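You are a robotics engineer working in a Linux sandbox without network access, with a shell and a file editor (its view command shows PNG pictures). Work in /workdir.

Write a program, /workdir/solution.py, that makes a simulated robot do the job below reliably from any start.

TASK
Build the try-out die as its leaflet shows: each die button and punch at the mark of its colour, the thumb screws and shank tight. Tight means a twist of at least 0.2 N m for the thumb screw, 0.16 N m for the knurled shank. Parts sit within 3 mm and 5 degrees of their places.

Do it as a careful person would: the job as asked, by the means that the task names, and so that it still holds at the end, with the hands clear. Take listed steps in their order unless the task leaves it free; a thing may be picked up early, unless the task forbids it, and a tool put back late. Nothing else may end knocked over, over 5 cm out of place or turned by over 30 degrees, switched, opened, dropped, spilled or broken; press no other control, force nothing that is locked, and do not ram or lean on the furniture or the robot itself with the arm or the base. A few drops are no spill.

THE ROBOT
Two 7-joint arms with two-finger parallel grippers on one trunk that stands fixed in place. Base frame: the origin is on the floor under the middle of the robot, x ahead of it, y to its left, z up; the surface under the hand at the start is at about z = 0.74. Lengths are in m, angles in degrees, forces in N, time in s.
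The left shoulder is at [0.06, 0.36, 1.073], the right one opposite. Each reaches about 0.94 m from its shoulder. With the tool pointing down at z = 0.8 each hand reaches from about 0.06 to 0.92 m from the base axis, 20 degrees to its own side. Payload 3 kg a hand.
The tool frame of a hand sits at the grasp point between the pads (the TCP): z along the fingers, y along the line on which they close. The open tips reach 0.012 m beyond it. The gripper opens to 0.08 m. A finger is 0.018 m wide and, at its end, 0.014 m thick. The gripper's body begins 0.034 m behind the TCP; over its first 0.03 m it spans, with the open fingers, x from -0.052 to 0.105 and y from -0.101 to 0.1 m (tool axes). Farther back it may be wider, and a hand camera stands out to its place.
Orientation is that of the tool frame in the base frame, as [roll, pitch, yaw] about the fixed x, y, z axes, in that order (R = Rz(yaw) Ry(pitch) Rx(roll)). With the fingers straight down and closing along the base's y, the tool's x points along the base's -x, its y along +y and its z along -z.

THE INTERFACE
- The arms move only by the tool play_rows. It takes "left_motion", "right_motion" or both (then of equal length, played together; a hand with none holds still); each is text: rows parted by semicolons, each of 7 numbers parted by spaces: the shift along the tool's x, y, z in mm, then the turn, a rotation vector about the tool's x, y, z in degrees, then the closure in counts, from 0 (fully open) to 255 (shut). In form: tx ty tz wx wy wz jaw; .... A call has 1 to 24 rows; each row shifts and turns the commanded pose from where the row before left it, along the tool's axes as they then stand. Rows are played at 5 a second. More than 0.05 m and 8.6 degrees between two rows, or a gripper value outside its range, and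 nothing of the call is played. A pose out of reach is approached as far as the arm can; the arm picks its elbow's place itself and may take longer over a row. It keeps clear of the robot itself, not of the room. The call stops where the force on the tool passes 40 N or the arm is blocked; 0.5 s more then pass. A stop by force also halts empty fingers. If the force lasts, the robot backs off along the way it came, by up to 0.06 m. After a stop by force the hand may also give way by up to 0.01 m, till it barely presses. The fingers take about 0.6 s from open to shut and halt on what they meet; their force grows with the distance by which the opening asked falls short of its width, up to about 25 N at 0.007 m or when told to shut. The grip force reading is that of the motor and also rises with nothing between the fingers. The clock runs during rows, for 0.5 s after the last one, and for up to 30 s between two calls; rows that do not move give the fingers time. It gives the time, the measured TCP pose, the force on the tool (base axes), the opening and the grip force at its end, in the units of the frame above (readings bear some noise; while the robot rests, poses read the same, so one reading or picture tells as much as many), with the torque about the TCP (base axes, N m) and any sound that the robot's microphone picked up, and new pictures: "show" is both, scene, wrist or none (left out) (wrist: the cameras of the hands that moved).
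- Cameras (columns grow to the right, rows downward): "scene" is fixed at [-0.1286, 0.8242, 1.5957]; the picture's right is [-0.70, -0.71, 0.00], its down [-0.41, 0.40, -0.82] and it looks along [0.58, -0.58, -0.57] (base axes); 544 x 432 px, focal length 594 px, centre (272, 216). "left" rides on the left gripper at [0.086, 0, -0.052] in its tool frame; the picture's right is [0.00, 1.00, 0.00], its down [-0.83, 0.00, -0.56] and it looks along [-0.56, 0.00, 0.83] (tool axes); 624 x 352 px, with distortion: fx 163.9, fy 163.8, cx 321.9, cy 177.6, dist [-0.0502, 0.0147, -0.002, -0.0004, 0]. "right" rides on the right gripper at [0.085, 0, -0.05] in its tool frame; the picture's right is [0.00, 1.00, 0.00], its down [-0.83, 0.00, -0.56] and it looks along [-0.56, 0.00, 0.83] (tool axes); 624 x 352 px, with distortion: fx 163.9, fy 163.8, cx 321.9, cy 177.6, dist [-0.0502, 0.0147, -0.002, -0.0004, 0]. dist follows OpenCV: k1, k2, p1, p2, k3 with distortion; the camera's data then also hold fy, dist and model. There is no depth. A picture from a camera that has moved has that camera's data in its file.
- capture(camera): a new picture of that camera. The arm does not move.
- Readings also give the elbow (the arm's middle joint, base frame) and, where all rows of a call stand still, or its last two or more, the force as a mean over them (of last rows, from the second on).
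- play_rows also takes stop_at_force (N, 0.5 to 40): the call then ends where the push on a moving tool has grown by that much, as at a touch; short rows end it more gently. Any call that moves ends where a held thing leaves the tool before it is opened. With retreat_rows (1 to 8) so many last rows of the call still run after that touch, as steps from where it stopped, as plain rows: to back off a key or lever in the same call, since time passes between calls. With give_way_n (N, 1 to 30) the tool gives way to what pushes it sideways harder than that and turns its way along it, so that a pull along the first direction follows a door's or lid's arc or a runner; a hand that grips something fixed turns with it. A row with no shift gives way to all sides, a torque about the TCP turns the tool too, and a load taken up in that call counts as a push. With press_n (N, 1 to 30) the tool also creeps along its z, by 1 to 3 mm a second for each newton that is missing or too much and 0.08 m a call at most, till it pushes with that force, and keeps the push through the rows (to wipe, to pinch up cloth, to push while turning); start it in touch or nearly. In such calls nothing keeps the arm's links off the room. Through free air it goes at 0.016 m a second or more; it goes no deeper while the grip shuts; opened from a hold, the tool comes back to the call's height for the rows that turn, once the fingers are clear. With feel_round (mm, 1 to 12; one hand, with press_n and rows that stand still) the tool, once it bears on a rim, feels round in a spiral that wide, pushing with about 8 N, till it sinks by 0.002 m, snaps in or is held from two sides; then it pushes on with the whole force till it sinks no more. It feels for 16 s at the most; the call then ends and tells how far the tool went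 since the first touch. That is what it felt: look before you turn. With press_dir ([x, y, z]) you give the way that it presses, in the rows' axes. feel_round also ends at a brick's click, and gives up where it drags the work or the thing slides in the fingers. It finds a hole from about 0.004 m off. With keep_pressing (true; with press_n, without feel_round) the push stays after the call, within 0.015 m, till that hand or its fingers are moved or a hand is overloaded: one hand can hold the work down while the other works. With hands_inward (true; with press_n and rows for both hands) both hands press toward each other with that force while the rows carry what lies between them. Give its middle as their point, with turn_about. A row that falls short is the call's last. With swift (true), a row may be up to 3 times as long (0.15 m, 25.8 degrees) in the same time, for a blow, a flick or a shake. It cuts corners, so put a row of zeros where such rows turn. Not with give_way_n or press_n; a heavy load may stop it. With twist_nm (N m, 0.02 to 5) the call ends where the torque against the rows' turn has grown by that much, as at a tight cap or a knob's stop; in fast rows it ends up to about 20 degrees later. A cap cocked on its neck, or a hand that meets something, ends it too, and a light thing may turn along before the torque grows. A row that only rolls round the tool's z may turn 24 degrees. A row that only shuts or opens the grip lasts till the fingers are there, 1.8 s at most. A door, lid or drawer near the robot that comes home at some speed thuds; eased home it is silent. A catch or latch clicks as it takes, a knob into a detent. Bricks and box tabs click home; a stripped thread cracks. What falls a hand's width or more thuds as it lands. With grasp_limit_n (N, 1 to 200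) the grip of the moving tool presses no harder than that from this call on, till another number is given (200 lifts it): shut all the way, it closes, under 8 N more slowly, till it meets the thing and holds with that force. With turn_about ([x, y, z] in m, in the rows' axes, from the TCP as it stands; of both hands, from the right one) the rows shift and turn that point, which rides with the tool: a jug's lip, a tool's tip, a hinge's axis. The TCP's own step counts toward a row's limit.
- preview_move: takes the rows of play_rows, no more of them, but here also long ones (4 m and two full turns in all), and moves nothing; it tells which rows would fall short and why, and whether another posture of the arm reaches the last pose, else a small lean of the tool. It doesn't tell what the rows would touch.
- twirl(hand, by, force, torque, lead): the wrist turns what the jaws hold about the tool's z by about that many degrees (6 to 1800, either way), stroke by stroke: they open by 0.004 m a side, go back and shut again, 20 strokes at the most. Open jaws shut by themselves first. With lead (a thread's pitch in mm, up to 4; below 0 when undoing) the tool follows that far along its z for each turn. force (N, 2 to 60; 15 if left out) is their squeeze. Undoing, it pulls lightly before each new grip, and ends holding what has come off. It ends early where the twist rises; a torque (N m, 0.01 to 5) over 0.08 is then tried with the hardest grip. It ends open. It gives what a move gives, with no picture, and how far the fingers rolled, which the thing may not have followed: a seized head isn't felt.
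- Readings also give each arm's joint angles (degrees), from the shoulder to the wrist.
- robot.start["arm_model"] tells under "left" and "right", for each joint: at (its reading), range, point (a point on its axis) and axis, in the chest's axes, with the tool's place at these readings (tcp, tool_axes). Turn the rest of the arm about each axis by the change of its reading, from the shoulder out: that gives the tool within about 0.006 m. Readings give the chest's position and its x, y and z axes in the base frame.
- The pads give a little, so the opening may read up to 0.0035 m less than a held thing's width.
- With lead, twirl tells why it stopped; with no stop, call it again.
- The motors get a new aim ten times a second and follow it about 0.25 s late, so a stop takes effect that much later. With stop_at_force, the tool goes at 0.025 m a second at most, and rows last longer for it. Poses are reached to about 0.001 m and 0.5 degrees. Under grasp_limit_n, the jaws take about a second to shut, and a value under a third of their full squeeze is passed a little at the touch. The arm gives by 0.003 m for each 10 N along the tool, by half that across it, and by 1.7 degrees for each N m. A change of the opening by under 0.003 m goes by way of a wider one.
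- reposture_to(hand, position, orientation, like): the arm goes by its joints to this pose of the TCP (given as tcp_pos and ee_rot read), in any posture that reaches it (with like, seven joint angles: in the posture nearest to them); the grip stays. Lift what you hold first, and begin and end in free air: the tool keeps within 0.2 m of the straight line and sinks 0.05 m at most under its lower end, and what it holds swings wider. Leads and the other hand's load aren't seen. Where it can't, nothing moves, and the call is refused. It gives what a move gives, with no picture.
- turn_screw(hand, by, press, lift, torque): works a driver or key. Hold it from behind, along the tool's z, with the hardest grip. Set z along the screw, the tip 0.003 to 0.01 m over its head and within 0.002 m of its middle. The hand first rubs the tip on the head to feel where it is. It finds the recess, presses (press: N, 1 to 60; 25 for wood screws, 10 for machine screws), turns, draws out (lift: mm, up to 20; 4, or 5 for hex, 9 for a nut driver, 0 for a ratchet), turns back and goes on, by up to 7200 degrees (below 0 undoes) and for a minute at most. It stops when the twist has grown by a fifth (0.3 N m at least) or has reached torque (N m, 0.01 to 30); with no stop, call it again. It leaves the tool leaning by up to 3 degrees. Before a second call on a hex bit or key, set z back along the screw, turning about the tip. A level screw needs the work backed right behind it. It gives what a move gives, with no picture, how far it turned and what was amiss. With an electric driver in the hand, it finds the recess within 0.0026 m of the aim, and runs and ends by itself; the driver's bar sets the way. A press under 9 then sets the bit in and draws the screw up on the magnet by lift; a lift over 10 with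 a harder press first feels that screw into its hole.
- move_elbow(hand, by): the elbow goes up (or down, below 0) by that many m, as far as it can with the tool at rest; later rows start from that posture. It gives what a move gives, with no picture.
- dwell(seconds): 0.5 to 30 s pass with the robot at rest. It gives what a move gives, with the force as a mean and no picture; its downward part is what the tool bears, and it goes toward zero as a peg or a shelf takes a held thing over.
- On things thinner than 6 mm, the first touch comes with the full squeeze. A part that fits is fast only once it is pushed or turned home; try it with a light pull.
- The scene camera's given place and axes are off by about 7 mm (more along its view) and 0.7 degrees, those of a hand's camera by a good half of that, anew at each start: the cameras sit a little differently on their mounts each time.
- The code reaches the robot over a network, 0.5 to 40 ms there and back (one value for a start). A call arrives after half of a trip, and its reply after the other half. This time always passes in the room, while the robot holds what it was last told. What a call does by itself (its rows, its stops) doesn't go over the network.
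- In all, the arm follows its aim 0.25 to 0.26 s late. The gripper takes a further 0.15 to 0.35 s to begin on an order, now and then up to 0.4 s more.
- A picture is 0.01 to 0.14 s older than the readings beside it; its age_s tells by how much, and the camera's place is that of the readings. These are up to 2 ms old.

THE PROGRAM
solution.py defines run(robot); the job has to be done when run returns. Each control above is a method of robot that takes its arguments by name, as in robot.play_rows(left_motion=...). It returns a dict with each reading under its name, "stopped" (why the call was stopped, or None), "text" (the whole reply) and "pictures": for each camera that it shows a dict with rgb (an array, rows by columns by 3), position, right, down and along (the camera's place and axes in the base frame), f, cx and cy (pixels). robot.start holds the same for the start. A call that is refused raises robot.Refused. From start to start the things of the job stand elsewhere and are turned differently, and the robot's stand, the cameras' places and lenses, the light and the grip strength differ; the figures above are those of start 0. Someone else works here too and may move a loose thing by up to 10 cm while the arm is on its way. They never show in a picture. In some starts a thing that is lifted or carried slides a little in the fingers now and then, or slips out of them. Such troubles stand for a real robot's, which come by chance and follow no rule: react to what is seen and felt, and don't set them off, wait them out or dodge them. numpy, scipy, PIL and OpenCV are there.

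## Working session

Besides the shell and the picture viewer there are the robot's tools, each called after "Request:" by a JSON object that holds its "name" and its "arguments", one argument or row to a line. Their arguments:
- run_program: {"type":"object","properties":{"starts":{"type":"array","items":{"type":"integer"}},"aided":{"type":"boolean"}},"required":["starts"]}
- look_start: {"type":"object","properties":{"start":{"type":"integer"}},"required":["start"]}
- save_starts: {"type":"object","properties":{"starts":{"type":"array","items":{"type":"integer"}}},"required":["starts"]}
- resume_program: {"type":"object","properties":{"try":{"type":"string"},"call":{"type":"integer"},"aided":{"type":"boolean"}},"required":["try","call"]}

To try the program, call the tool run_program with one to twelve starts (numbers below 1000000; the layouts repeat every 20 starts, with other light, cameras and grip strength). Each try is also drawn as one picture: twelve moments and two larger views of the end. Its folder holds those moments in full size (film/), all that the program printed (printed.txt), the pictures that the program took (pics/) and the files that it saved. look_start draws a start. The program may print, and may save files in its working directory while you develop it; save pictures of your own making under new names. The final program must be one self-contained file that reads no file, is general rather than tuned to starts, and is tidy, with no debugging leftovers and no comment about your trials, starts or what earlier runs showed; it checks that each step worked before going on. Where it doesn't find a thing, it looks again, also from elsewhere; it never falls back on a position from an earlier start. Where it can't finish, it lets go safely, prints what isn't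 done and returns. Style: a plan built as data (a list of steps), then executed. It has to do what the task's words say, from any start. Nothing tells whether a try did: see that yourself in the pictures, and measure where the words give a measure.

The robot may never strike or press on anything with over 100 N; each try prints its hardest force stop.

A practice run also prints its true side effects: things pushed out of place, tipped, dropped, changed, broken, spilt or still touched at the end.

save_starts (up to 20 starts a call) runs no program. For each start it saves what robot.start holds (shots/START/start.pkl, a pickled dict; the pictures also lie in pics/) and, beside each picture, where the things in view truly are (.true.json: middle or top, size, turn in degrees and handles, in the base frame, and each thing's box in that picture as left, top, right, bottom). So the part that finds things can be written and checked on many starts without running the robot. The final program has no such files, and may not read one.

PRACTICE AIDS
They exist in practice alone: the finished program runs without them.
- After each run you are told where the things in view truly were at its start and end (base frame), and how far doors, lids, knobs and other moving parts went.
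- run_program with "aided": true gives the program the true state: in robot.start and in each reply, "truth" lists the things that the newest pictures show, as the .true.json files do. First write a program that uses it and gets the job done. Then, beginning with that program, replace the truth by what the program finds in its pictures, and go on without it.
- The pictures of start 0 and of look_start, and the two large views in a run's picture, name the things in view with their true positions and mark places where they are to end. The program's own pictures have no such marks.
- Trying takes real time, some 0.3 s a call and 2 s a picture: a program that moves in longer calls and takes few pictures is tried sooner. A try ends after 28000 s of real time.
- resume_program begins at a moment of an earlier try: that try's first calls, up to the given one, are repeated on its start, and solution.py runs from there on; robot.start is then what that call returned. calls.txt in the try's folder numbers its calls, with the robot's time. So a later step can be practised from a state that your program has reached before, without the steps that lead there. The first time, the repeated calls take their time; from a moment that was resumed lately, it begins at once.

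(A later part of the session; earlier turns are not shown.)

View /workdir/view/a.png

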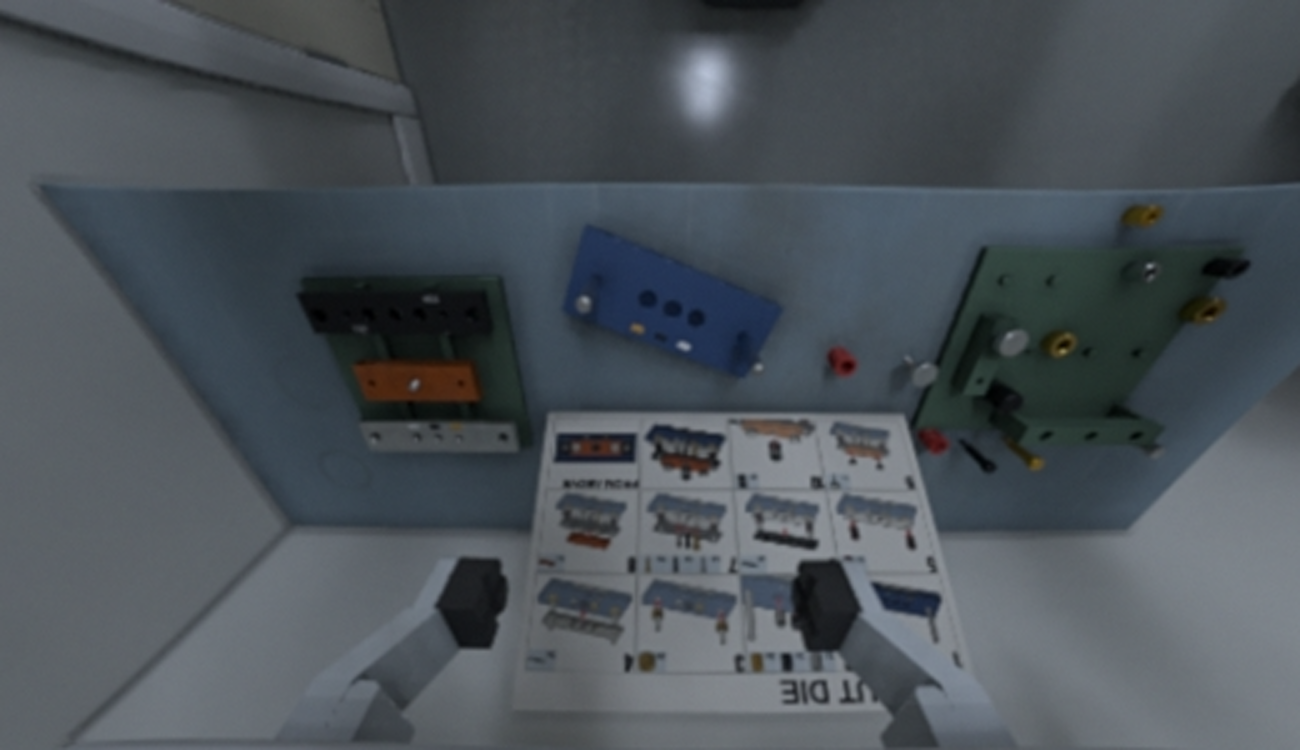

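View /workdir/view/b.png

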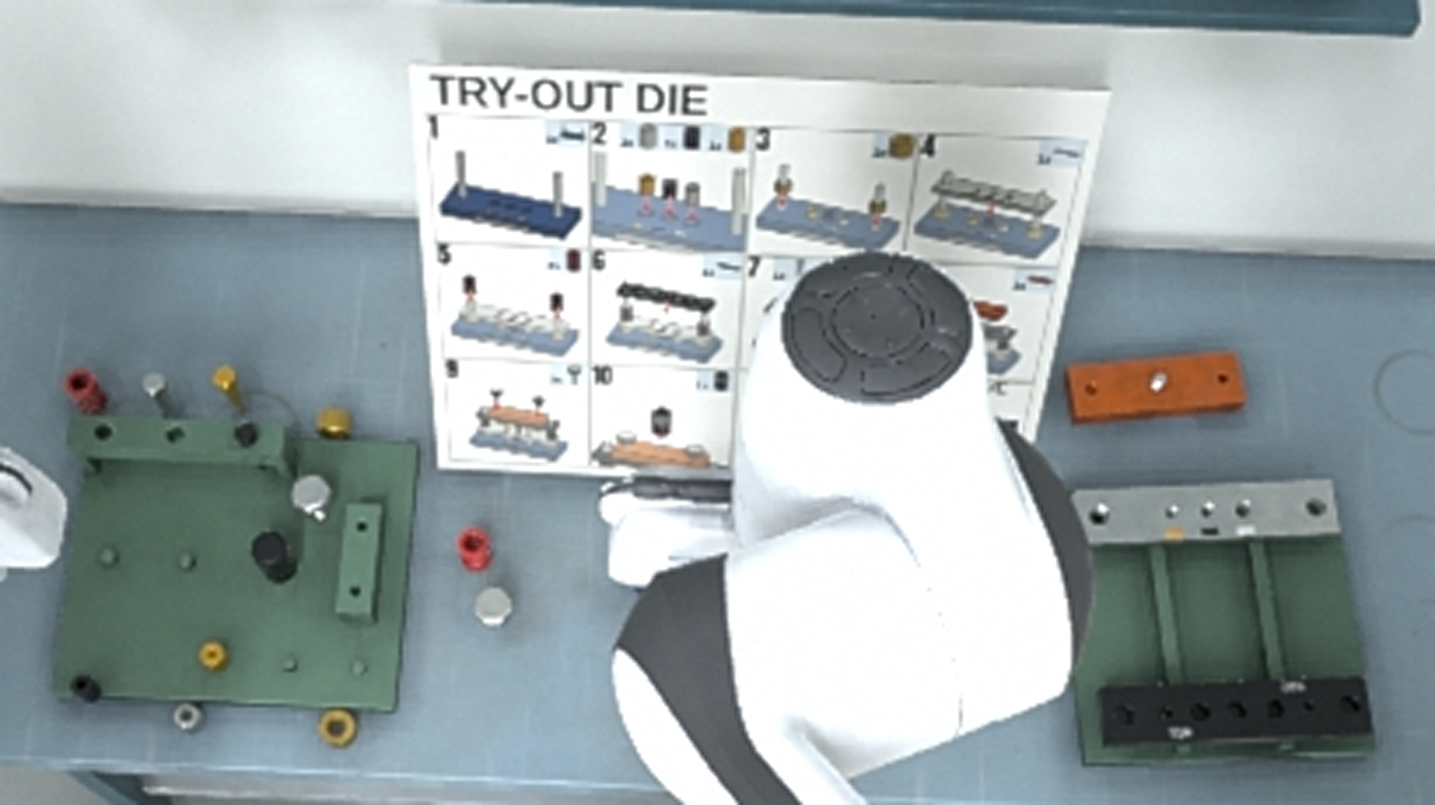

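```bash
cd /workdir; cat > dev/lib0.py <<'E'
import numpy as np, cv2, pickle, time
from scipy.spatial.transform import Rotation as Rot
def Rz(a): return Rot.from_euler('z',a,degrees=True).as_matrix()
def Ry(a): return Rot.from_euler('y',a,degrees=True).as_matrix()
def Rx(a): return Rot.from_euler('x',a,degrees=True).as_matrix()
DOWN=np.diag([-1.,1,-1])
class Bot:
    def __init__(s,robot):
        s.r=robot; s.last=robot.start; s.jaw={'left':0,'right':0}; s.n=0; s.saved=[]
    def pose(s,h):
        return np.array(s.last[h+'_tcp_pos']),Rot.from_euler('xyz',s.last[h+'_ee_rot'],degrees=True).as_matrix()
    def upd(s,r):
        s.last={**s.last,**r}; return r
    def rows(s,h,p,R,step=0.04,ang=8.0):
        p0,R0=s.pose(h)
        rv=Rot.from_matrix(R0.T@R).as_rotvec()
        n=max(1,int(np.ceil(max(np.linalg.norm(p-p0)/step,np.degrees(np.linalg.norm(rv))/ang))))
        out=[];Rc=R0
        for i in range(n):
            t=Rc.T@(p-p0)/n*1000
            out.append('%.3f %.3f %.3f %.3f %.3f %.3f %d'%(*t,*np.degrees(rv/n),s.jaw[h]))
            Rc=Rc@Rot.from_rotvec(rv/n).as_matrix()
        return out
    def move(s,h,p,R=None,step=0.04,ang=8.0,**kw):
        p=np.array(p,float)
        if R is None: R=s.pose(h)[1]
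        rows=s.rows(h,p,R,step,ang)
        for i in range(0,len(rows),24):
            r=s.upd(s.r.play_rows(**{h+'_motion':';'.join(rows[i:i+24])},**kw))
            if r['stopped']: break
        q,Q=s.pose(h)
        print('t',r['t'],h,'to',p.round(4),'err mm',((q-p)*1000).round(1),'deg',np.degrees(Rot.from_matrix(Q@R.T).as_rotvec()).round(2),'F',r[h+'_wrist_force'],r['stopped'] or '')
        return r
    def grip(s,h,c,**kw):
        s.jaw[h]=int(c)
        r=s.upd(s.r.play_rows(**{h+'_motion':'0 0 0 0 0 0 %d'%c},**kw))
        print('t',r['t'],h,'grip',c,r[h+'_grip_width'],r[h+'_grasp_force'],'F',r[h+'_wrist_force'],r['stopped'] or '')
        return r
    def snap(s,c,name=None):
        r=s.upd(s.r.capture(camera=c)); pic=r['pictures'][c]
        name=name or 'p%02d'%s.n; s.n+=1
        pickle.dump({'pic':pic,'truth':r.get('truth'),'read':{k:v for k,v in s.last.items() if k not in('pictures','truth')}},open(name+'.pkl','wb'))
        return pic
CAM=np.array([0.0855,0,-0.051])
def cam_to_tcp(c,R): return np.array(c)-R@CAM
E
cat > dev/e1.py <<'E'
def run(robot):
    b=Bot(robot)
    print(robot.start.get('truth'))
    h='right'
    r=b.move(h,[0.62,-0.175,0.90],DOWN); print(r['text']); print([k for k in r])
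    b.snap(h,'shoe1'); print(b.last['text'])
    b.move(h,[0.62,-0.44,0.86],DOWN); b.snap(h,'pl1')
    b.move(h,[0.63,-0.44,0.81],DOWN); b.snap(h,'pl2')
    b.move(h,[0.70,-0.44,0.82],DOWN); b.snap(h,'pl3')
    b.move(h,[0.77,-0.44,0.81],DOWN); b.snap(h,'pl4')
    b.move(h,[0.62,-0.3,1.0],DOWN)
    R=Ry(-25)@DOWN
    i=0
    for z,x in ((0.99,0.72),(0.92,0.68),(0.88,0.65)):
        for y in (-0.2,-0.1,0.0):
            b.move(h,cam_to_tcp([x,y,z+0.02],R),R); b.snap(h,'leaf%d'%i); i+=1
    b.move(h,[0.55,-0.3,1.05],DOWN)
    h='left'
    b.move(h,[0.62,0.25,0.90],DOWN); b.snap(h,'tray1')
    b.move(h,[0.60,0.30,0.83],DOWN); b.snap(h,'tray2')
    b.move(h,[0.68,0.15,0.84],DOWN); b.snap(h,'tray3')
    b.move(h,[0.76,0.28,0.85],DOWN); b.snap(h,'tray4')
E
cat dev/lib0.py dev/e1.py > solution.py
python3 - <<'E'
import pickle,numpy as np,cv2
d=pickle.load(open('/workdir/shots/0/start.pkl','rb'))
def ray(p,u,v):
    K=np.array([[p['f'],0,p['cx']],[0,p.get('fy',p['f']),p['cy']],[0,0,1]])
    x,y=cv2.undistortPoints(np.array([[[u,v]]],float),K,p.get('dist',np.zeros(5)))[0,0]
    return p['position'],p['right']*x+p['down']*y+p['along']
def tri(rs):
    A=0;b=0
    for o,r in rs:
        r=r/np.linalg.norm(r);M=np.eye(3)-np.outer(r,r);A=A+M;b=b+M@o
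    return np.linalg.solve(A,b)
P=d['pictures']
for u,v in((548,413),(903,413),(292,525),(1130,528),(38,183)):
    o,r=ray(P['right'],u/2.5+60,v/2.5);print(o+r*(0.74-o[2])/r[2])
print(tri([ray(P['right'],515/2.5+60,710/2.5),ray(P['left'],86,292)]))
E
```

```text
[ 0.74034872 -0.31496317  0.74      ]
[0.74056953 0.1003331  0.74      ]
[ 0.92796057 -0.72188791  0.74      ]
[0.93831947 0.51674673 0.74      ]
[ 0.51291557 -0.72306844  0.74      ]
[ 0.89753887 -0.31458641  0.99459663]
```

```bash
cd /workdir; python3 - <<'E'
s=open('dev/e1.py').read()
s=s.replace("((0.99,0.72),(0.92,0.68),(0.88,0.65))","((0.98,0.745),(0.905,0.70),(0.875,0.67))").replace("(-0.2,-0.1,0.0)","(-0.21,-0.11,-0.01)")
open('dev/e1.py','w').write(s)
E
cat dev/lib0.py dev/e1.py > solution.py
```

```text
(no output)
```

Request:
{"name": "run_program", "arguments": {
  "starts": [0],
  "aided": true
}}

```text
start 0: the program ran to its end; ended at 30 s after 38 calls; force stops 0; side effects: none; picture: runs/002_start0/film.png
truly, at the start (base frame, m): die shoe middle [0.613, -0.175, 0.792], turned 69.0 degrees; gold die button middle [0.528, 0.245, 0.75], turned -138.0 degrees; gold punch middle [0.773, 0.246, 0.769], turned -100.0 degrees; black die button middle [0.57, 0.338, 0.762], turned -105.0 degrees; black punch middle [0.779, 0.194, 0.769], turned -143.0 degrees; silver die button middle [0.572, 0.263, 0.762], turned -90.0 degrees; silver punch middle [0.747, 0.357, 0.782], turned -30.0 degrees; brass collar middle [0.643, 0.227, 0.76], turned -167.0 degrees; die spring middle [0.668, 0.006, 0.755], turned 134.0 degrees; brass collar middle [0.609, 0.351, 0.76], turned 70.0 degrees; die spring middle [0.768, 0.145, 0.755], turned 83.0 degrees; guide plate middle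 [0.757, -0.443, 0.767], turned -90.0 degrees; punch plate middle [0.613, -0.442, 0.768], turned -90.0 degrees; top plate middle [0.685, -0.443, 0.775], turned -90.0 degrees; thumb screw middle [0.631, 0.148, 0.775], turned -90.0 degrees; thumb screw middle [0.671, 0.084, 0.761], turned -78.0 degrees
truly, at the end (base frame, m): die shoe middle [0.613, -0.175, 0.792], turned 69.0 degrees; gold die button middle [0.528, 0.245, 0.75], turned -138.0 degrees; gold punch middle [0.773, 0.246, 0.769], turned -100.0 degrees; black die button middle [0.57, 0.338, 0.762], turned -105.0 degrees; black punch middle [0.779, 0.194, 0.769], turned -143.0 degrees; silver die button middle [0.572, 0.263, 0.762], turned -90.0 degrees; silver punch middle [0.747, 0.357, 0.782], turned -30.0 degrees; brass collar middle [0.643, 0.227, 0.76], turned -167.0 degrees; die spring middle [0.668, 0.006, 0.755], turned 134.0 degrees; brass collar middle [0.609, 0.351, 0.76], turned 70.0 degrees; die spring middle [0.768, 0.145, 0.755], turned 83.0 degrees; guide plate middle [0.757, -0.443, 0.767], turned -90.0 degrees; punch plate middle [0.613, -0.442, 0.768], turned -90.0 degrees; top plate middle [0.685, -0.443, 0.775], turned -90.0 degrees; thumb screw middle [0.631, 0.148, 0.775], turned -90.0 degrees; thumb screw middle [0.671, 0.084, 0.761], turned -78.0 degrees
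[-0.0003, 0.0001, 1.073]
chest axes: [[1.0, 0.0, 0.0002], [0.0, 1.0, -0.0001], [-0.0002, 0.0001, 1.0]]
['stopped', 'text', 't', 'left_tcp_pos', 'left_ee_rot', 'left_wrist_force', 'left_wrist_torque', 'left_grip_width', 'left_grasp_force', 'left_joint angles', 'left_elbow', 'right_tcp_pos', 'right_ee_rot', 'right_wrist_force', 'right_wrist_torque', 'right_grip_width', 'right_grasp_force', 'right_joint angles', 'right_elbow', "right joints allow a turn about the tool's z of", 'chest position', 'chest axes', 'truth', 'pictures']
taken
t 3.7 right to [ 0.62 -0.44  0.86] err mm [-2.1  0.6 -0.7] deg [0.1 0.  0.1] F [-0.5, -0.7, 1.0] 
t 4.6 right to [ 0.63 -0.44  0.81] err mm [-1.1  0.2  1.4] deg [-0.  0. -0.] F [0.5, 0.3, 0.8] 
t 5.5 right to [ 0.7  -0.44  0.82] err mm [ 3.1 -1.3 -0.8] deg [-0.   0.2  0. ] F [1.2, 0.8, 0.4] 
t 6.4 right to [ 0.77 -0.44  0.81] err mm [-0.9  0.6  0.6] deg [-0.   0.2  0. ] F [-0.5, -0.4, -0.3] 
t 8.3 right to [ 0.62 -0.3   1.  ] err mm [-2.2 -0.4 -0.8] deg [-0.  -0.4 -0.1] F [1.2, 0.6, -0.4] 
t 10.3 right to [ 0.844  -0.21    0.9899] err mm [-1.   1.1  1.3] deg [-0.09  0.2  -0.24] F [-0.1, 1.0, 0.2] 
t 11.4 right to [ 0.844  -0.11    0.9899] err mm [ 1.4 -2.2 -1.1] deg [-0.09  0.1   0.06] F [-0.6, -0.1, 0.4] 
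t 12.6 right to [ 0.844  -0.01    0.9899] err mm [-1.1  0.5 -1.4] deg [ 0.09 -0.1   0.04] F [-0.5, 0.0, -0.1] 
t 14.3 right to [ 0.799  -0.21    0.9149] err mm [1.4 3.1 0.9] deg [ 0.09 -0.2   0.34] F [-0.4, 0.2, 0.4] 
t 15.5 right to [ 0.799  -0.11    0.9149] err mm [ 1.4 -3.7 -1.4] deg [-0.09  0.   -0.44] F [-0.2, -0.7, -0.3] 
t 16.6 right to [ 0.799  -0.01    0.9149] err mm [0.6 2.3 2.6] deg [-0.   0.1  0.1] F [-0.1, 0.5, 0.2] 
t 18.3 right to [ 0.769  -0.21    0.8849] err mm [-1.   0.7 -0.8] deg [0.18 0.   0.28] F [0.3, 0.6, 0.9] 
t 19.4 right to [ 0.769  -0.11    0.8849] err mm [ 0.7 -1.3  0.3] deg [-0.27 -0.1  -0.33] F [0.1, -0.1, 0.4] 
t 20.5 right to [ 0.769  -0.01    0.8849] err mm [-1.4 -0.1 -1.5] deg [-0.18 -0.    0.02] F [-0.3, -0.9, 0.1] 
t 23.1 right to [ 0.55 -0.3   1.05] err mm [ 1.2  0.2 -0.7] deg [ 0.5 -0.1  0.2] F [0.1, 0.1, -0.8] 
t 25.0 left to [0.62 0.25 0.9 ] err mm [ 0.  -2.4  1.3] deg [ 0.1  0.2 -0. ] F [-0.5, -0.1, 0.6] 
t 26.1 left to [0.6  0.3  0.83] err mm [0.1 1.4 0.4] deg [-0.1 -0.1 -0. ] F [0.7, -0.7, -0.1] 
t 28.4 left to [0.68 0.15 0.84] err mm [ 0.6  2.8 -1.7] deg [ 0. -0. -0.] F [-0.2, -0.6, 1.3] 
t 30.5 left to [0.76 0.28 0.85] err mm [-0.3 -4.  -0.1] deg [ 0. -0. -0.] F [-0.2, -1.1, -0.3]
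```

```bash
cd /workdir; ls runs/002_start0 runs/002_start0/pics; head -c 1500 runs/002_start0/calls.txt; grep -v "^\[{" runs/002_start0/printed.txt | head -30
cat > dev/mont.py <<'E'
import sys,pickle,cv2,numpy as np,glob
# mont.py out cols scale crop(x0,y0,x1,y1|-) files...
out,cols,sc,crop=sys.argv[1],int(sys.argv[2]),float(sys.argv[3]),sys.argv[4]
ims=[]
for f in sys.argv[5:]:
    im=pickle.load(open(f,'rb'))['pic']['rgb'][...,::-1] if f.endswith('pkl') else cv2.imread(f)
    if crop!='-':
        x0,y0,x1,y1=map(int,crop.split(','));im=im[y0:y1,x0:x1]
    im=cv2.resize(im[::-1,::-1],None,fx=sc,fy=sc,interpolation=cv2.INTER_CUBIC)
    g=np.percentile(im,99); im=(255*np.clip(im/g,0,1)**0.75).astype(np.uint8)
    cv2.putText(im,f.split('/')[-1][:-4],(4,14),0,0.5,(0,255,255),1);ims.append(im)
while len(ims)%cols: ims.append(ims[0]*0)
cv2.imwrite(out,np.vstack([np.hstack(ims[i:i+cols]) for i in range(0,len(ims),cols)]))
E
python3 - <<'E'
import pickle,numpy as np,cv2
def proj(p,X):
    d=X-p['position'];x=d@p['right']/(d@p['along']);y=d@p['down']/(d@p['along'])
    k1,k2,p1,p2,k3=p['dist'];r2=x*x+y*y;k=1+k1*r2+k2*r2*r2
    return (x*k+2*p1*x*y+p2*(r2+2*x*x))*p['f']+p['cx'],(y*k+p1*(r2+2*y*y)+2*p2*x*y)*p['fy']+p['cy'],r2
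ys,ss=np.meshgrid(np.arange(0.105,-0.32,-0.00025),np.arange(0.30,-0.005,-0.00025))
X=np.stack([0.7405+ss*0.527,ys,0.74+ss*0.85],-1)
best=np.full(ys.shape,1e9);out=np.zeros(X.shape,np.uint8)
for i in range(9):
    p=pickle.load(open(f'runs/002_start0/leaf{i}.pkl','rb'))['pic']
    u,v,r2=proj(p,X);im=cv2.remap(p['rgb'],u.astype('f'),v.astype('f'),cv2.INTER_LANCZOS4)
    c=np.linalg.norm(X-p['position'],axis=-1)+(v>218)*(abs(u-322)>55)*1+(v>290)*1+(v<2)*2
    m=c<best;out[m]=im[m];best[m]=c[m]
cv2.imwrite('view/a.png',np.clip(out[...,::-1]*1.9,0,255))
E
```

```text
runs/002_start0:
calls.txt
film
film.png
leaf0.pkl
leaf1.pkl
leaf2.pkl
leaf3.pkl
leaf4.pkl
leaf5.pkl
leaf6.pkl
leaf7.pkl
leaf8.pkl
pics
pl1.pkl
pl2.pkl
pl3.pkl
pl4.pkl
printed.txt
shoe1.pkl
solution.py
tray1.pkl
tray2.pkl
tray3.pkl
tray4.pkl

runs/002_start0/pics:
000_left.json
000_left.png
000_right.json
000_right.png
000_scene.json
000_scene.png
002_right.json
002_right.png
004_right.json
004_right.png
006_right.json
006_right.png
009_right.json
009_right.png
011_right.json
011_right.png
014_right.json
014_right.png
017_right.json
017_right.png
019_right.json
019_right.png
021_right.json
021_right.png
023_right.json
023_right.png
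026_right.json
026_right.png
028_right.json
028_right.png
030_right.json
030_right.png
032_right.json
032_right.png
036_left.json
036_left.png
038_left.json
038_left.png
041_left.json
041_left.png
043_left.json
043_left.png
1 1.7 s play_rows
2 1.7 s capture
3 3.7 s play_rows
4 3.7 s capture
5 4.6 s play_rows
6 4.6 s capture
7 5.5 s play_rows
8 5.5 s capture
9 6.4 s play_rows
10 6.4 s capture
11 8.3 s play_rows
12 10.3 s play_rows
13 10.3 s capture
14 11.4 s play_rows
15 11.4 s capture
16 12.6 s play_rows
17 12.6 s capture
18 14.3 s play_rows
19 14.3 s capture
20 15.5 s play_rows
21 15.5 s capture
22 16.6 s play_rows
23 16.6 s capture
24 18.3 s play_rows
25 18.3 s capture
26 19.4 s play_rows
27 19.4 s capture
28 20.5 s play_rows
29 20.5 s capture
30 23.1 s play_rows
31 25.0 s play_rows
32 25.0 s capture
33 26.1 s play_rows
34 26.1 s capture
35 28.4 s play_rows
36 28.4 s capture
37 30.5 s play_rows
38 30.5 s capture
t 1.7 right to [ 0.62  -0.175  0.9  ] err mm [ 1.2  0.4 -0.6] deg [-0.  0. -0.] F [-0.8, -0.3, 0.2] 
t: 1.7
left_tcp_pos: [0.5, 0.3057, 1.1202]
left_ee_rot: [-180.0, 0.0, -180.0]
left_wrist_force: [0.3, 0.3, -0.1]
left_wrist_torque: [-0.01, -0.04, 0.0]
left_grip_width: 0.0798
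left_grasp_force: 0.0
left_joint angles: [2.6, -20.1, 4.0, 132.5, 1.5, 67.5, 5.8]
left_elbow: [0.0297, 0.3561, 1.3976]
right_tcp_pos: [0.6212, -0.1746, 0.8994]
right_ee_rot: [-180.0, 0.0, 180.0]
right_wrist_force: [-0.8, -0.3, 0.2]
right_wrist_torque: [-0.01, 0.02, -0.02]
right_grip_width: 0.0798
right_grasp_force: 0.0
right_joint angles: [14.1, 20.5, 4.3, 118.2, -2.3, 41.4, 19.8]
right_elbow: [0.2396, -0.309, 1.3401]
right joints allow a turn about the tool's z of: [140.0, -260.0]
chest position: [-0.0003, 0.0001, 1.073]
chest axes: [[1.0, 0.0, 0.0002], [0.0, 1.0, -0.0001], [-0.0002, 0.0001, 1.0]]
['stopped', 'text', 't', 'left_tcp_pos', 'left_ee_rot', 'left_wrist_force', 'left_wrist_torque', 'left_grip_width', 'left_grasp_force', 'left_joint angles', 'left_elbow', 'right_tcp_pos', 'right_ee_rot', 'right_wrist_force', 'right_wrist_torque', 'right_grip_width', 'right_grasp_force', 'right_joint angles', 'right_elbow', "right joints allow a turn about the tool's z of", 'chest position', 'chest axes', 'truth', 'pictures']
taken
t 3.7 right to [ 0.62 -0.44  0.86] err mm [-2.1  0.6 -0.7] deg [0.1 0.  0.1] F [-0.5, -0.7, 1.0] 
t 4.6 right to [ 0.63 -0.44  0.81] err mm [-1.1  0.2  1.4] deg [-0.  0. -0.] F [0.5, 0.3, 0.8] 
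t 5.5 right to [ 0.7  -0.44  0.82] err mm [ 3.1 -1.3 -0.8] deg [-0.   0.2  0. ] F [1.2, 0.8, 0.4] 
t 6.4 right to [ 0.77 -0.44  0.81] err mm [-0.9  0.6  0.6] deg [-0.   0.2  0. ] F [-0.5, -0.4, -0.3] 
t 8.3 right to [ 0.62 -0.3   1.  ] err mm [-2.2 -0.4 -0.8] deg [-0.  -0.4 -0.1] F [1.2, 0.6, -0.4] 
t 10.3 right to [ 0.844  -0.21    0.9899] err mm [-1.   1.1  1.3] deg [-0.09  0.2  -0.24] F [-0.1, 1.0, 0.2] 
t 11.4 right to [ 0.844  -0.11    0.9899] err mm [ 1.4 -2.2 -1.1] deg [-0.09  0.1   0.06] F [-0.6, -0.1, 0.4] [ WARN:0@1.805] global loadsave.cpp:1063 imwrite_ Unsupported depth image for selected encoder is fallbacked to CV_8U.
```

View /workdir/view/a.png

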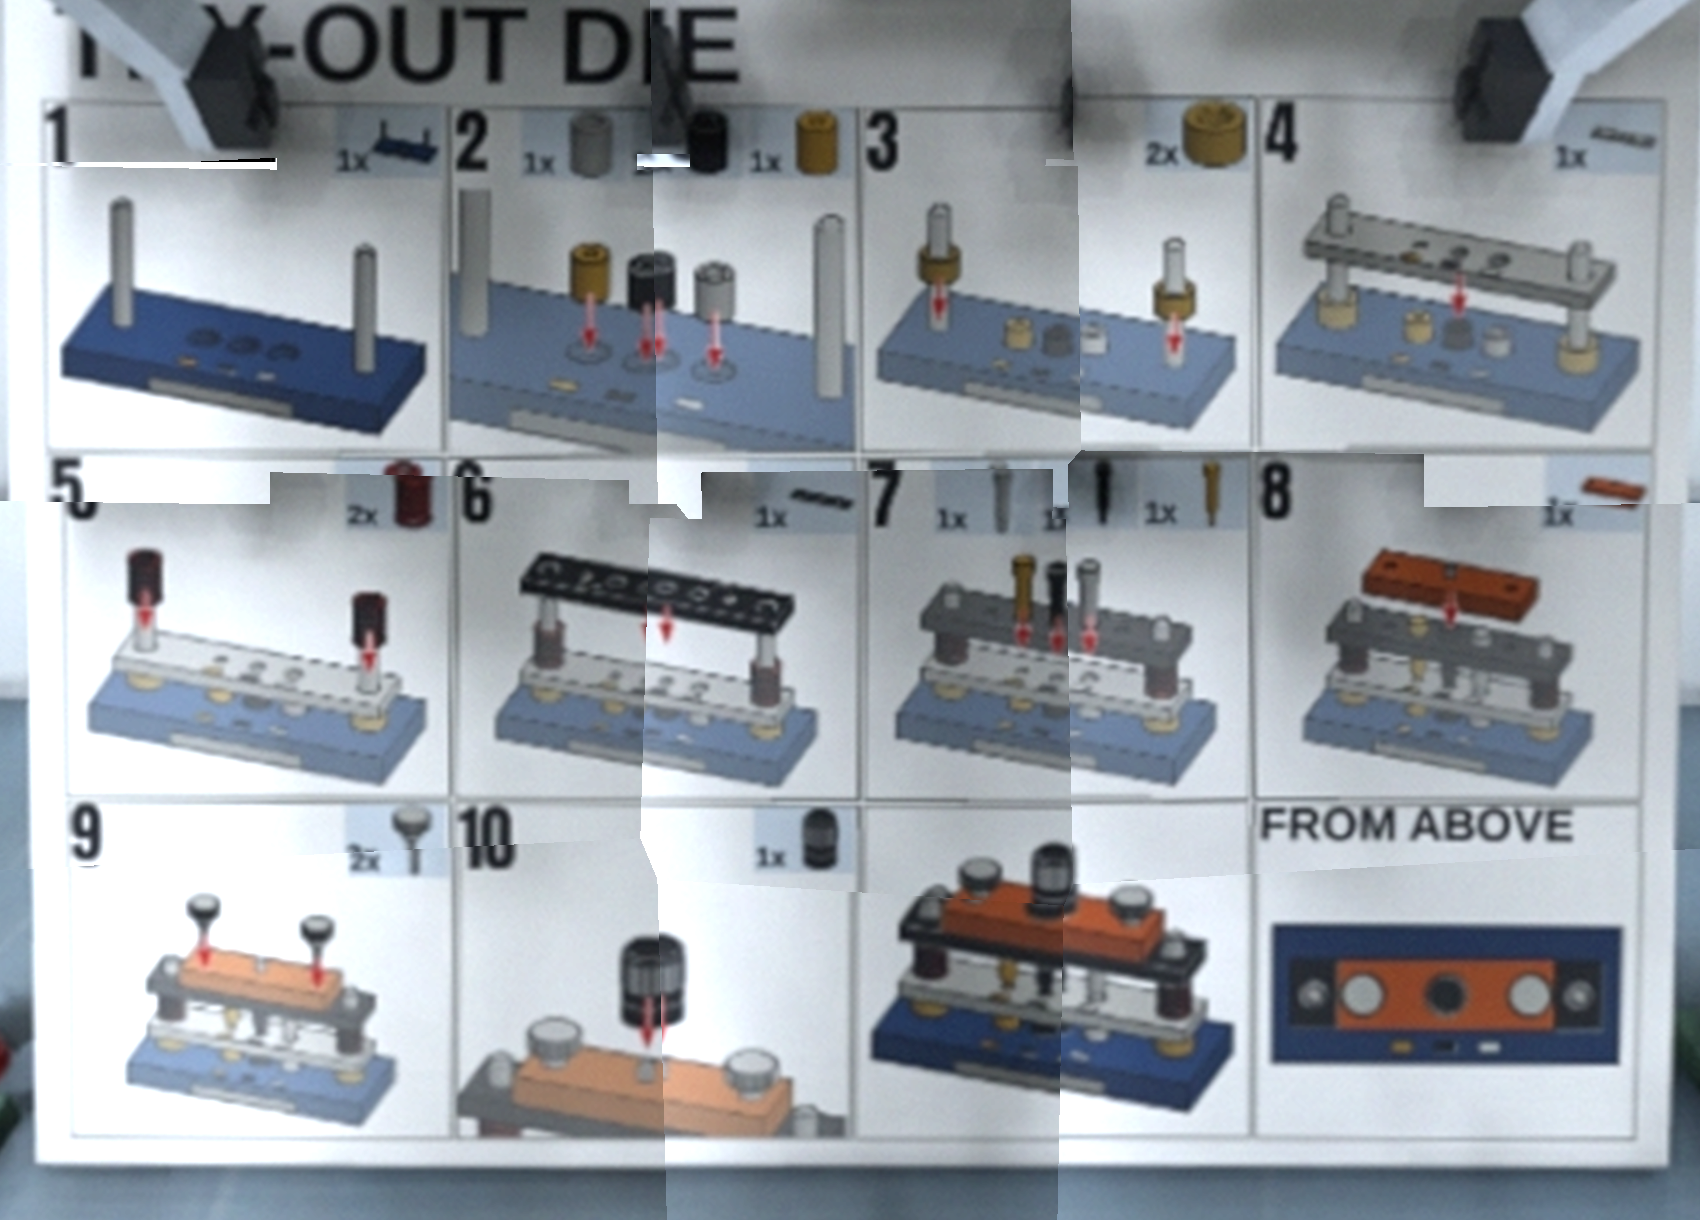

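```bash
cd /workdir; R=runs/002_start0; python3 dev/mont.py view/a.png 2 2.2 130,0,510,250 $R/shoe1.pkl $R/pl2.pkl $R/pl3.pkl $R/pl4.pkl;  python3 dev/mont.py view/b.png 2 2.2 130,0,510,250 $R/tray?.pkl
```

```text
(no output)
```

View /workdir/view/a.png

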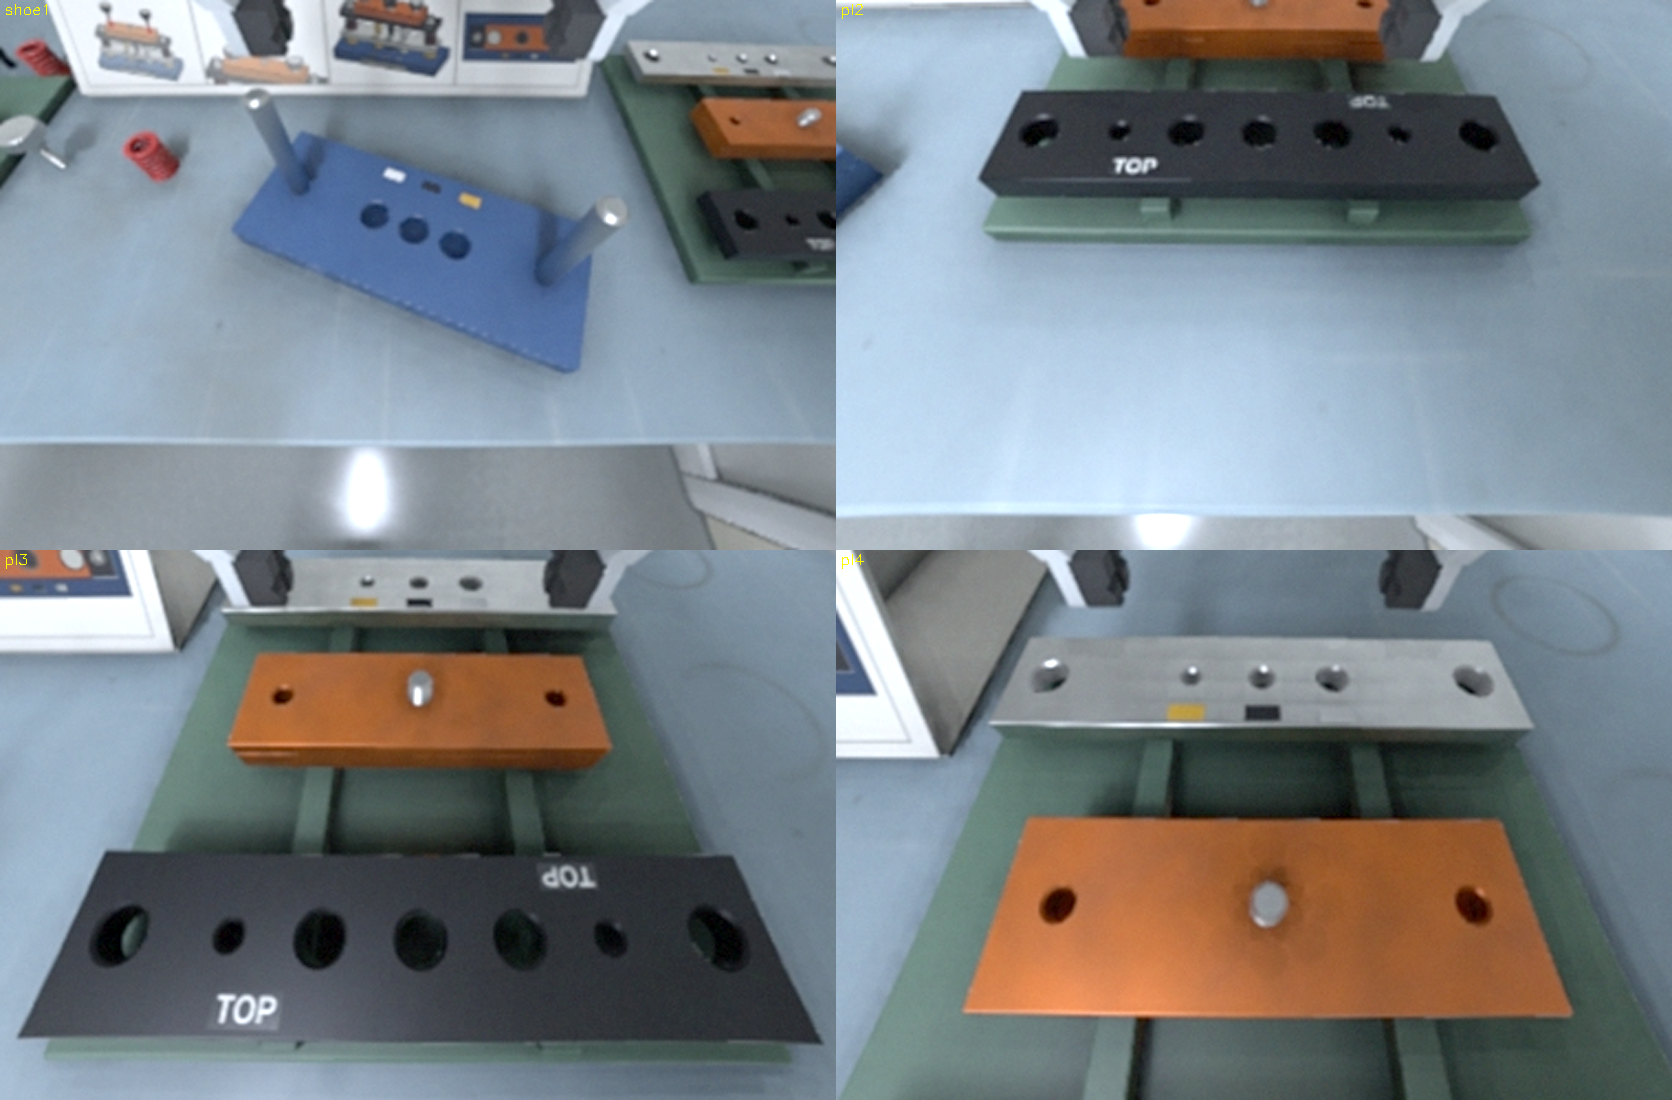

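View /workdir/view/b.png

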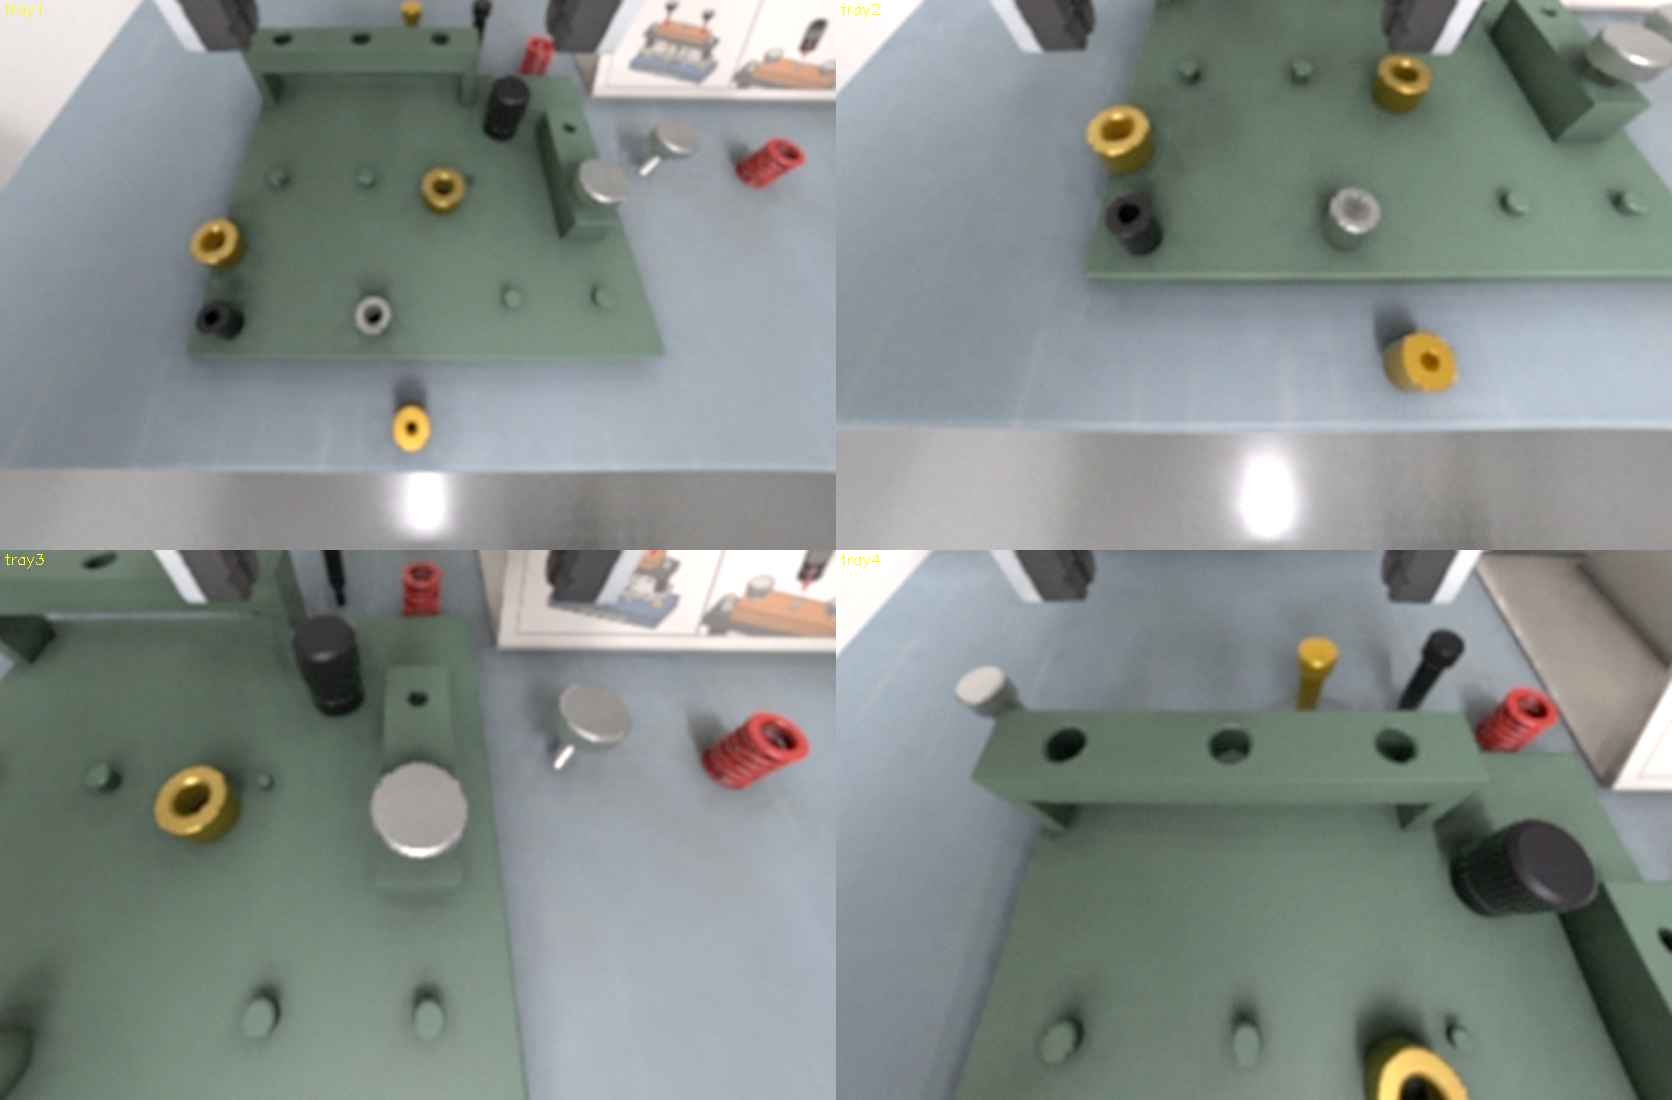

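```bash
cd /workdir; python3 -c "import torch" ; python3 -c "import numba"; python3 -c "import sklearn"; which gcc g++ cc; python3 -V; pip list 2>/dev/null | head -30
python3 - <<'E'
s=open('dev/lib0.py').read()
s=s.replace("s.saved=[]","s.cmd={h:s.pose(h) for h in ('left','right')}")
s=s.replace("p0,R0=s.pose(h)\n","p0,R0=s.cmd[h]; s.cmd[h]=(p,R)\n").replace("if R is None: R=s.pose(h)[1]","if R is None: R=s.cmd[h][1]")
s=s.replace("if r['stopped']: break","if r['stopped']: s.cmd[h]=s.pose(h); break")
s+='''
def view_pose(target,dist,yaw,elev,roll=0):
    """camera looks at target from dist, heading yaw, elev degrees off vertical"""
    R=Rz(yaw)@Rx(roll)@Ry(-(elev-34))@DOWN
    c=np.array(target)-dist*(R@np.array([-0.5625,0,0.8268]))
    return cam_to_tcp(c,R),R
'''
open('dev/lib0.py','w').write(s)
E
cat > dev/e2.py <<'E'
def run(robot):
    b=Bot(robot); t0=time.time()
    h='right'
    P=np.array([0.62,-0.175,0.90])
    for d in ([0,0,0],[0,0,0],[0,0.1,0],[0,0.1,0],[0,0.1005,0],[0,0.101,0],[0,0.1,0],[0,0.099,0],[0.001,0.099,0],[0.0,0.099,0],[0,0.099,-0.02],[0,0.099,0],[0,-0.1,0],[0,-0.1,0],[-0.1,-0.1,0],[0,0,0]):
        b.move(h,P+d,DOWN)
    print('real',time.time()-t0)
    i=0
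    for yaw,el,d,roll in ((0,34,0.22,0),(45,34,0.22,0),(90,34,0.22,0),(130,30,0.21,0),(60,10,0.21,0),(0,10,0.21,0),(0,50,0.22,0),(-45,45,0.22,0),(-90,34,0.22,0),(-30,30,0.24,25),(0,30,0.24,-25)):
        b.move(h,*view_pose([0.613,-0.175,0.78],d,yaw,el,roll)); b.snap(h,'shoe%02d'%i); i+=1
        print(b.last['right_joint angles'])
    print('real',time.time()-t0)
    b.move(h,[0.5,-0.2,1.0],DOWN)
    b.move('left',[0.5,0.1,1.0],DOWN)
    b.move(h,*view_pose([0.5,0.1,1.03],0.25,90,90))
    for j,yaw in enumerate((0,-45,-90,45,90)):
        b.move('left',[0.5,0.1,1.0],Rz(yaw)@DOWN); b.snap(h,'hand%d'%j)
    b.move('left',[0.5,0.05,1.0],Rz(-90)@DOWN); b.snap(h,'hand5')
    for c in (128,200,255):
        b.grip('left',c); b.snap('left','fing%d'%c)
    b.snap(h,'hand6')
    print('real',time.time()-t0)
E
cat dev/lib0.py dev/e2.py > solution.py
```

```text
Python 3.13.15
Traceback (most recent call last):
  File "<string>", line 1, in <module>
    import torch
ModuleNotFoundError: No module named 'torch'
Traceback (most recent call last):
  File "<string>", line 1, in <module>
    import numba
ModuleNotFoundError: No module named 'numba'
Traceback (most recent call last):
  File "<string>", line 1, in <module>
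    import sklearn
ModuleNotFoundError: No module named 'sklearn'
which: no gcc in (/usr/local/sbin:/usr/local/bin:/usr/sbin:/usr/bin:/sbin:/bin)
which: no g++ in (/usr/local/sbin:/usr/local/bin:/usr/sbin:/usr/bin:/sbin:/bin)
which: no cc in (/usr/local/sbin:/usr/local/bin:/usr/sbin:/usr/bin:/sbin:/bin)
```

Request:
{"name": "run_program", "arguments": {
  "starts": [0],
  "aided": true
}}

```text
start 0: the program ran to its end; ended at 64 s after 60 calls; force stops 0; side effects: none; picture: runs/003_start0/film.png
truly, at the start (base frame, m): die shoe middle [0.613, -0.175, 0.792], turned 69.0 degrees; gold die button middle [0.528, 0.245, 0.75], turned -138.0 degrees; gold punch middle [0.773, 0.246, 0.769], turned -100.0 degrees; black die button middle [0.57, 0.338, 0.762], turned -105.0 degrees; black punch middle [0.779, 0.194, 0.769], turned -143.0 degrees; silver die button middle [0.572, 0.263, 0.762], turned -90.0 degrees; silver punch middle [0.747, 0.357, 0.782], turned -30.0 degrees; brass collar middle [0.643, 0.227, 0.76], turned -167.0 degrees; die spring middle [0.668, 0.006, 0.755], turned 134.0 degrees; brass collar middle [0.609, 0.351, 0.76], turned 70.0 degrees; die spring middle [0.768, 0.145, 0.755], turned 83.0 degrees; guide plate middle [0.757, -0.443, 0.767], turned -90.0 degrees; punch plate middle [0.613, -0.442, 0.768], turned -90.0 degrees; top plate middle [0.685, -0.443, 0.775], turned -90.0 degrees; thumb screw middle [0.631, 0.148, 0.775], turned -90.0 degrees; thumb screw middle [0.671, 0.084, 0.761], turned -78.0 degrees
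truly, at the end (base frame, m): die shoe middle [0.613, -0.175, 0.792], turned 69.0 degrees; gold die button middle [0.528, 0.245, 0.75], turned -138.0 degrees; gold punch middle [0.773, 0.246, 0.769], turned -100.0 degrees; black die button middle [0.57, 0.338, 0.762], turned -105.0 degrees; black punch middle [0.779, 0.194, 0.769], turned -143.0 degrees; silver die button middle [0.572, 0.263, 0.762], turned -90.0 degrees; silver punch middle [0.747, 0.357, 0.782], turned -30.0 degrees; brass collar middle [0.643, 0.227, 0.76], turned -167.0 degrees; die spring middle [0.668, 0.006, 0.755], turned 134.0 degrees; brass collar middle [0.609, 0.351, 0.76], turned 70.0 degrees; die spring middle [0.768, 0.145, 0.755], turned 83.0 degrees; guide plate middle [0.757, -0.443, 0.767], turned -90.0 degrees; punch plate middle [0.613, -0.442, 0.768], turned -90.0 degrees; top plate middle [0.685, -0.443, 0.775], turned -90.0 degrees; thumb screw middle [0.631, 0.148, 0.775], turned -90.0 degrees; thumb screw middle [0.671, 0.084, 0.761], turned -78.0 degrees
-0.9, -0.1, 0.0] 
[6.6, 13.7, 10.2, 127.0, -3.8, 39.7, -25.7]
t 21.3 right to [ 0.613  -0.2132  0.9109] err mm [ 0.1  0.7 -0.5] deg [-0.   0.   0.3] F [0.5, -0.3, -0.4] 
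[0.0, 17.3, 15.1, 122.1, -6.7, 41.4, -70.8]
t 23.0 right to [ 0.6284 -0.1934  0.9046] err mm [ 0.1 -0.1 -0.6] deg [ 0.14 -0.01  0.21] F [-0.8, 0.7, -0.1] 
[-1.9, 20.8, 19.3, 118.9, -15.9, 40.8, -102.1]
t 25.7 right to [ 0.623  -0.1576  0.9053] err mm [ 0.2  0.9 -0.4] deg [ 0.04 -0.34  0.12] F [-0.4, -0.4, -0.2] 
[18.0, 30.8, 6.9, 98.2, -18.3, 71.9, -26.6]
t 27.8 right to [ 0.6331 -0.175   0.9053] err mm [ 0.3  0.8 -0.1] deg [-0.09 -0.1  -0.06] F [0.1, 1.2, 0.1] 
[14.3, 33.7, 2.0, 92.6, 5.5, 76.8, 14.0]
t 29.4 right to [ 0.5402 -0.175   0.8953] err mm [ 0.4  0.9 -0.1] deg [ 0.1  -0.2   0.03] F [0.2, 0.0, -0.7] 
[25.4, 8.1, -5.4, 143.7, -19.9, 13.7, 38.8]
t 31.2 right to [ 0.5688 -0.1308  0.9012] err mm [0.2 0.2 0.4] deg [ 0.07 -0.07 -0.08] F [0.5, -0.4, 1.2] 
[34.1, 14.9, -8.3, 127.9, -14.7, 34.6, 83.2]
t 32.9 right to [ 0.613  -0.1367  0.9109] err mm [-0.1 -0.1 -0.4] deg [-0.  -0.1 -0.2] F [-0.6, -0.2, 1.2] 
[31.5, 20.3, -9.8, 116.9, 4.9, 43.1, 108.9]
t 35.2 right to [ 0.5473 -0.2105  0.9164] err mm [ 1.8  1.1 -0.8] deg [ 0.2  -0.36  0.09] F [0.2, 1.0, 0.0] 
[8.5, 5.3, 7.4, 141.0, 49.3, 26.2, 1.3]
t 37.3 right to [ 0.5739 -0.1114  0.9164] err mm [-0.7 -1.  -0.1] deg [-0.45 -0.01  0.22] F [-0.2, 0.7, -0.1] 
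[29.4, 23.9, 2.2, 108.1, -21.9, 67.1, 44.3]
real 23.290765285491943
t 38.7 right to [ 0.5 -0.2  1. ] err mm [-1.3  3.9  0.4] deg [ 0.2 -0.1 -0.1] F [0.6, 0.6, -1.0] 
t 40.4 left to [0.5 0.1 1. ] err mm [-0.2 -0.6  1.4] deg [ 0.2 -0.  -0. ] F [0.6, 0.4, 0.0] 
t 43.7 right to [ 0.5    -0.0599  1.0714] err mm [0.3 1.3 0.3] deg [0.1 0.  0.2] F [-0.1, 0.5, -1.4] 
t 44.4 left to [0.5 0.1 1. ] err mm [ 0.  -0.1  1.5] deg [-0.  0. -0.] F [0.0, 0.0, 0.1] 
t 46.1 left to [0.5 0.1 1. ] err mm [ 0.  -0.1  0.5] deg [ 0.    0.14 -0.1 ] F [1.5, 0.1, 0.3] 
t 47.9 left to [0.5 0.1 1. ] err mm [ 0.1 -0.3 -0.3] deg [ 0.1  0.2 -0.1] F [0.8, 0.1, 0.9] 
t 51.8 left to [0.5 0.1 1. ] err mm [ 0.5 -0.8  0.4] deg [ 0.21 -0.07  0.3 ] F [0.2, -0.1, 0.7] 
t 55.6 left to [0.5 0.1 1. ] err mm [ 0.9 -0.6  0.8] deg [-0.   0.1  0.1] F [-0.2, 0.5, 0.8] 
t 60.7 left to [0.5  0.05 1.  ] err mm [ 0.1 -0.9  0. ] deg [ 0.2 -0.1 -0.1] F [0.3, 0.2, 0.5] 
t 62.1 left grip 128 0.04 0.1 F [-0.8, -0.1, -0.4] 
t 63.2 left grip 200 0.017 0.1 F [-0.6, 0.1, 1.1] 
t 64.3 left grip 255 0.0 19.8 F [-0.7, -0.2, 0.3] 
real 39.63136291503906
```

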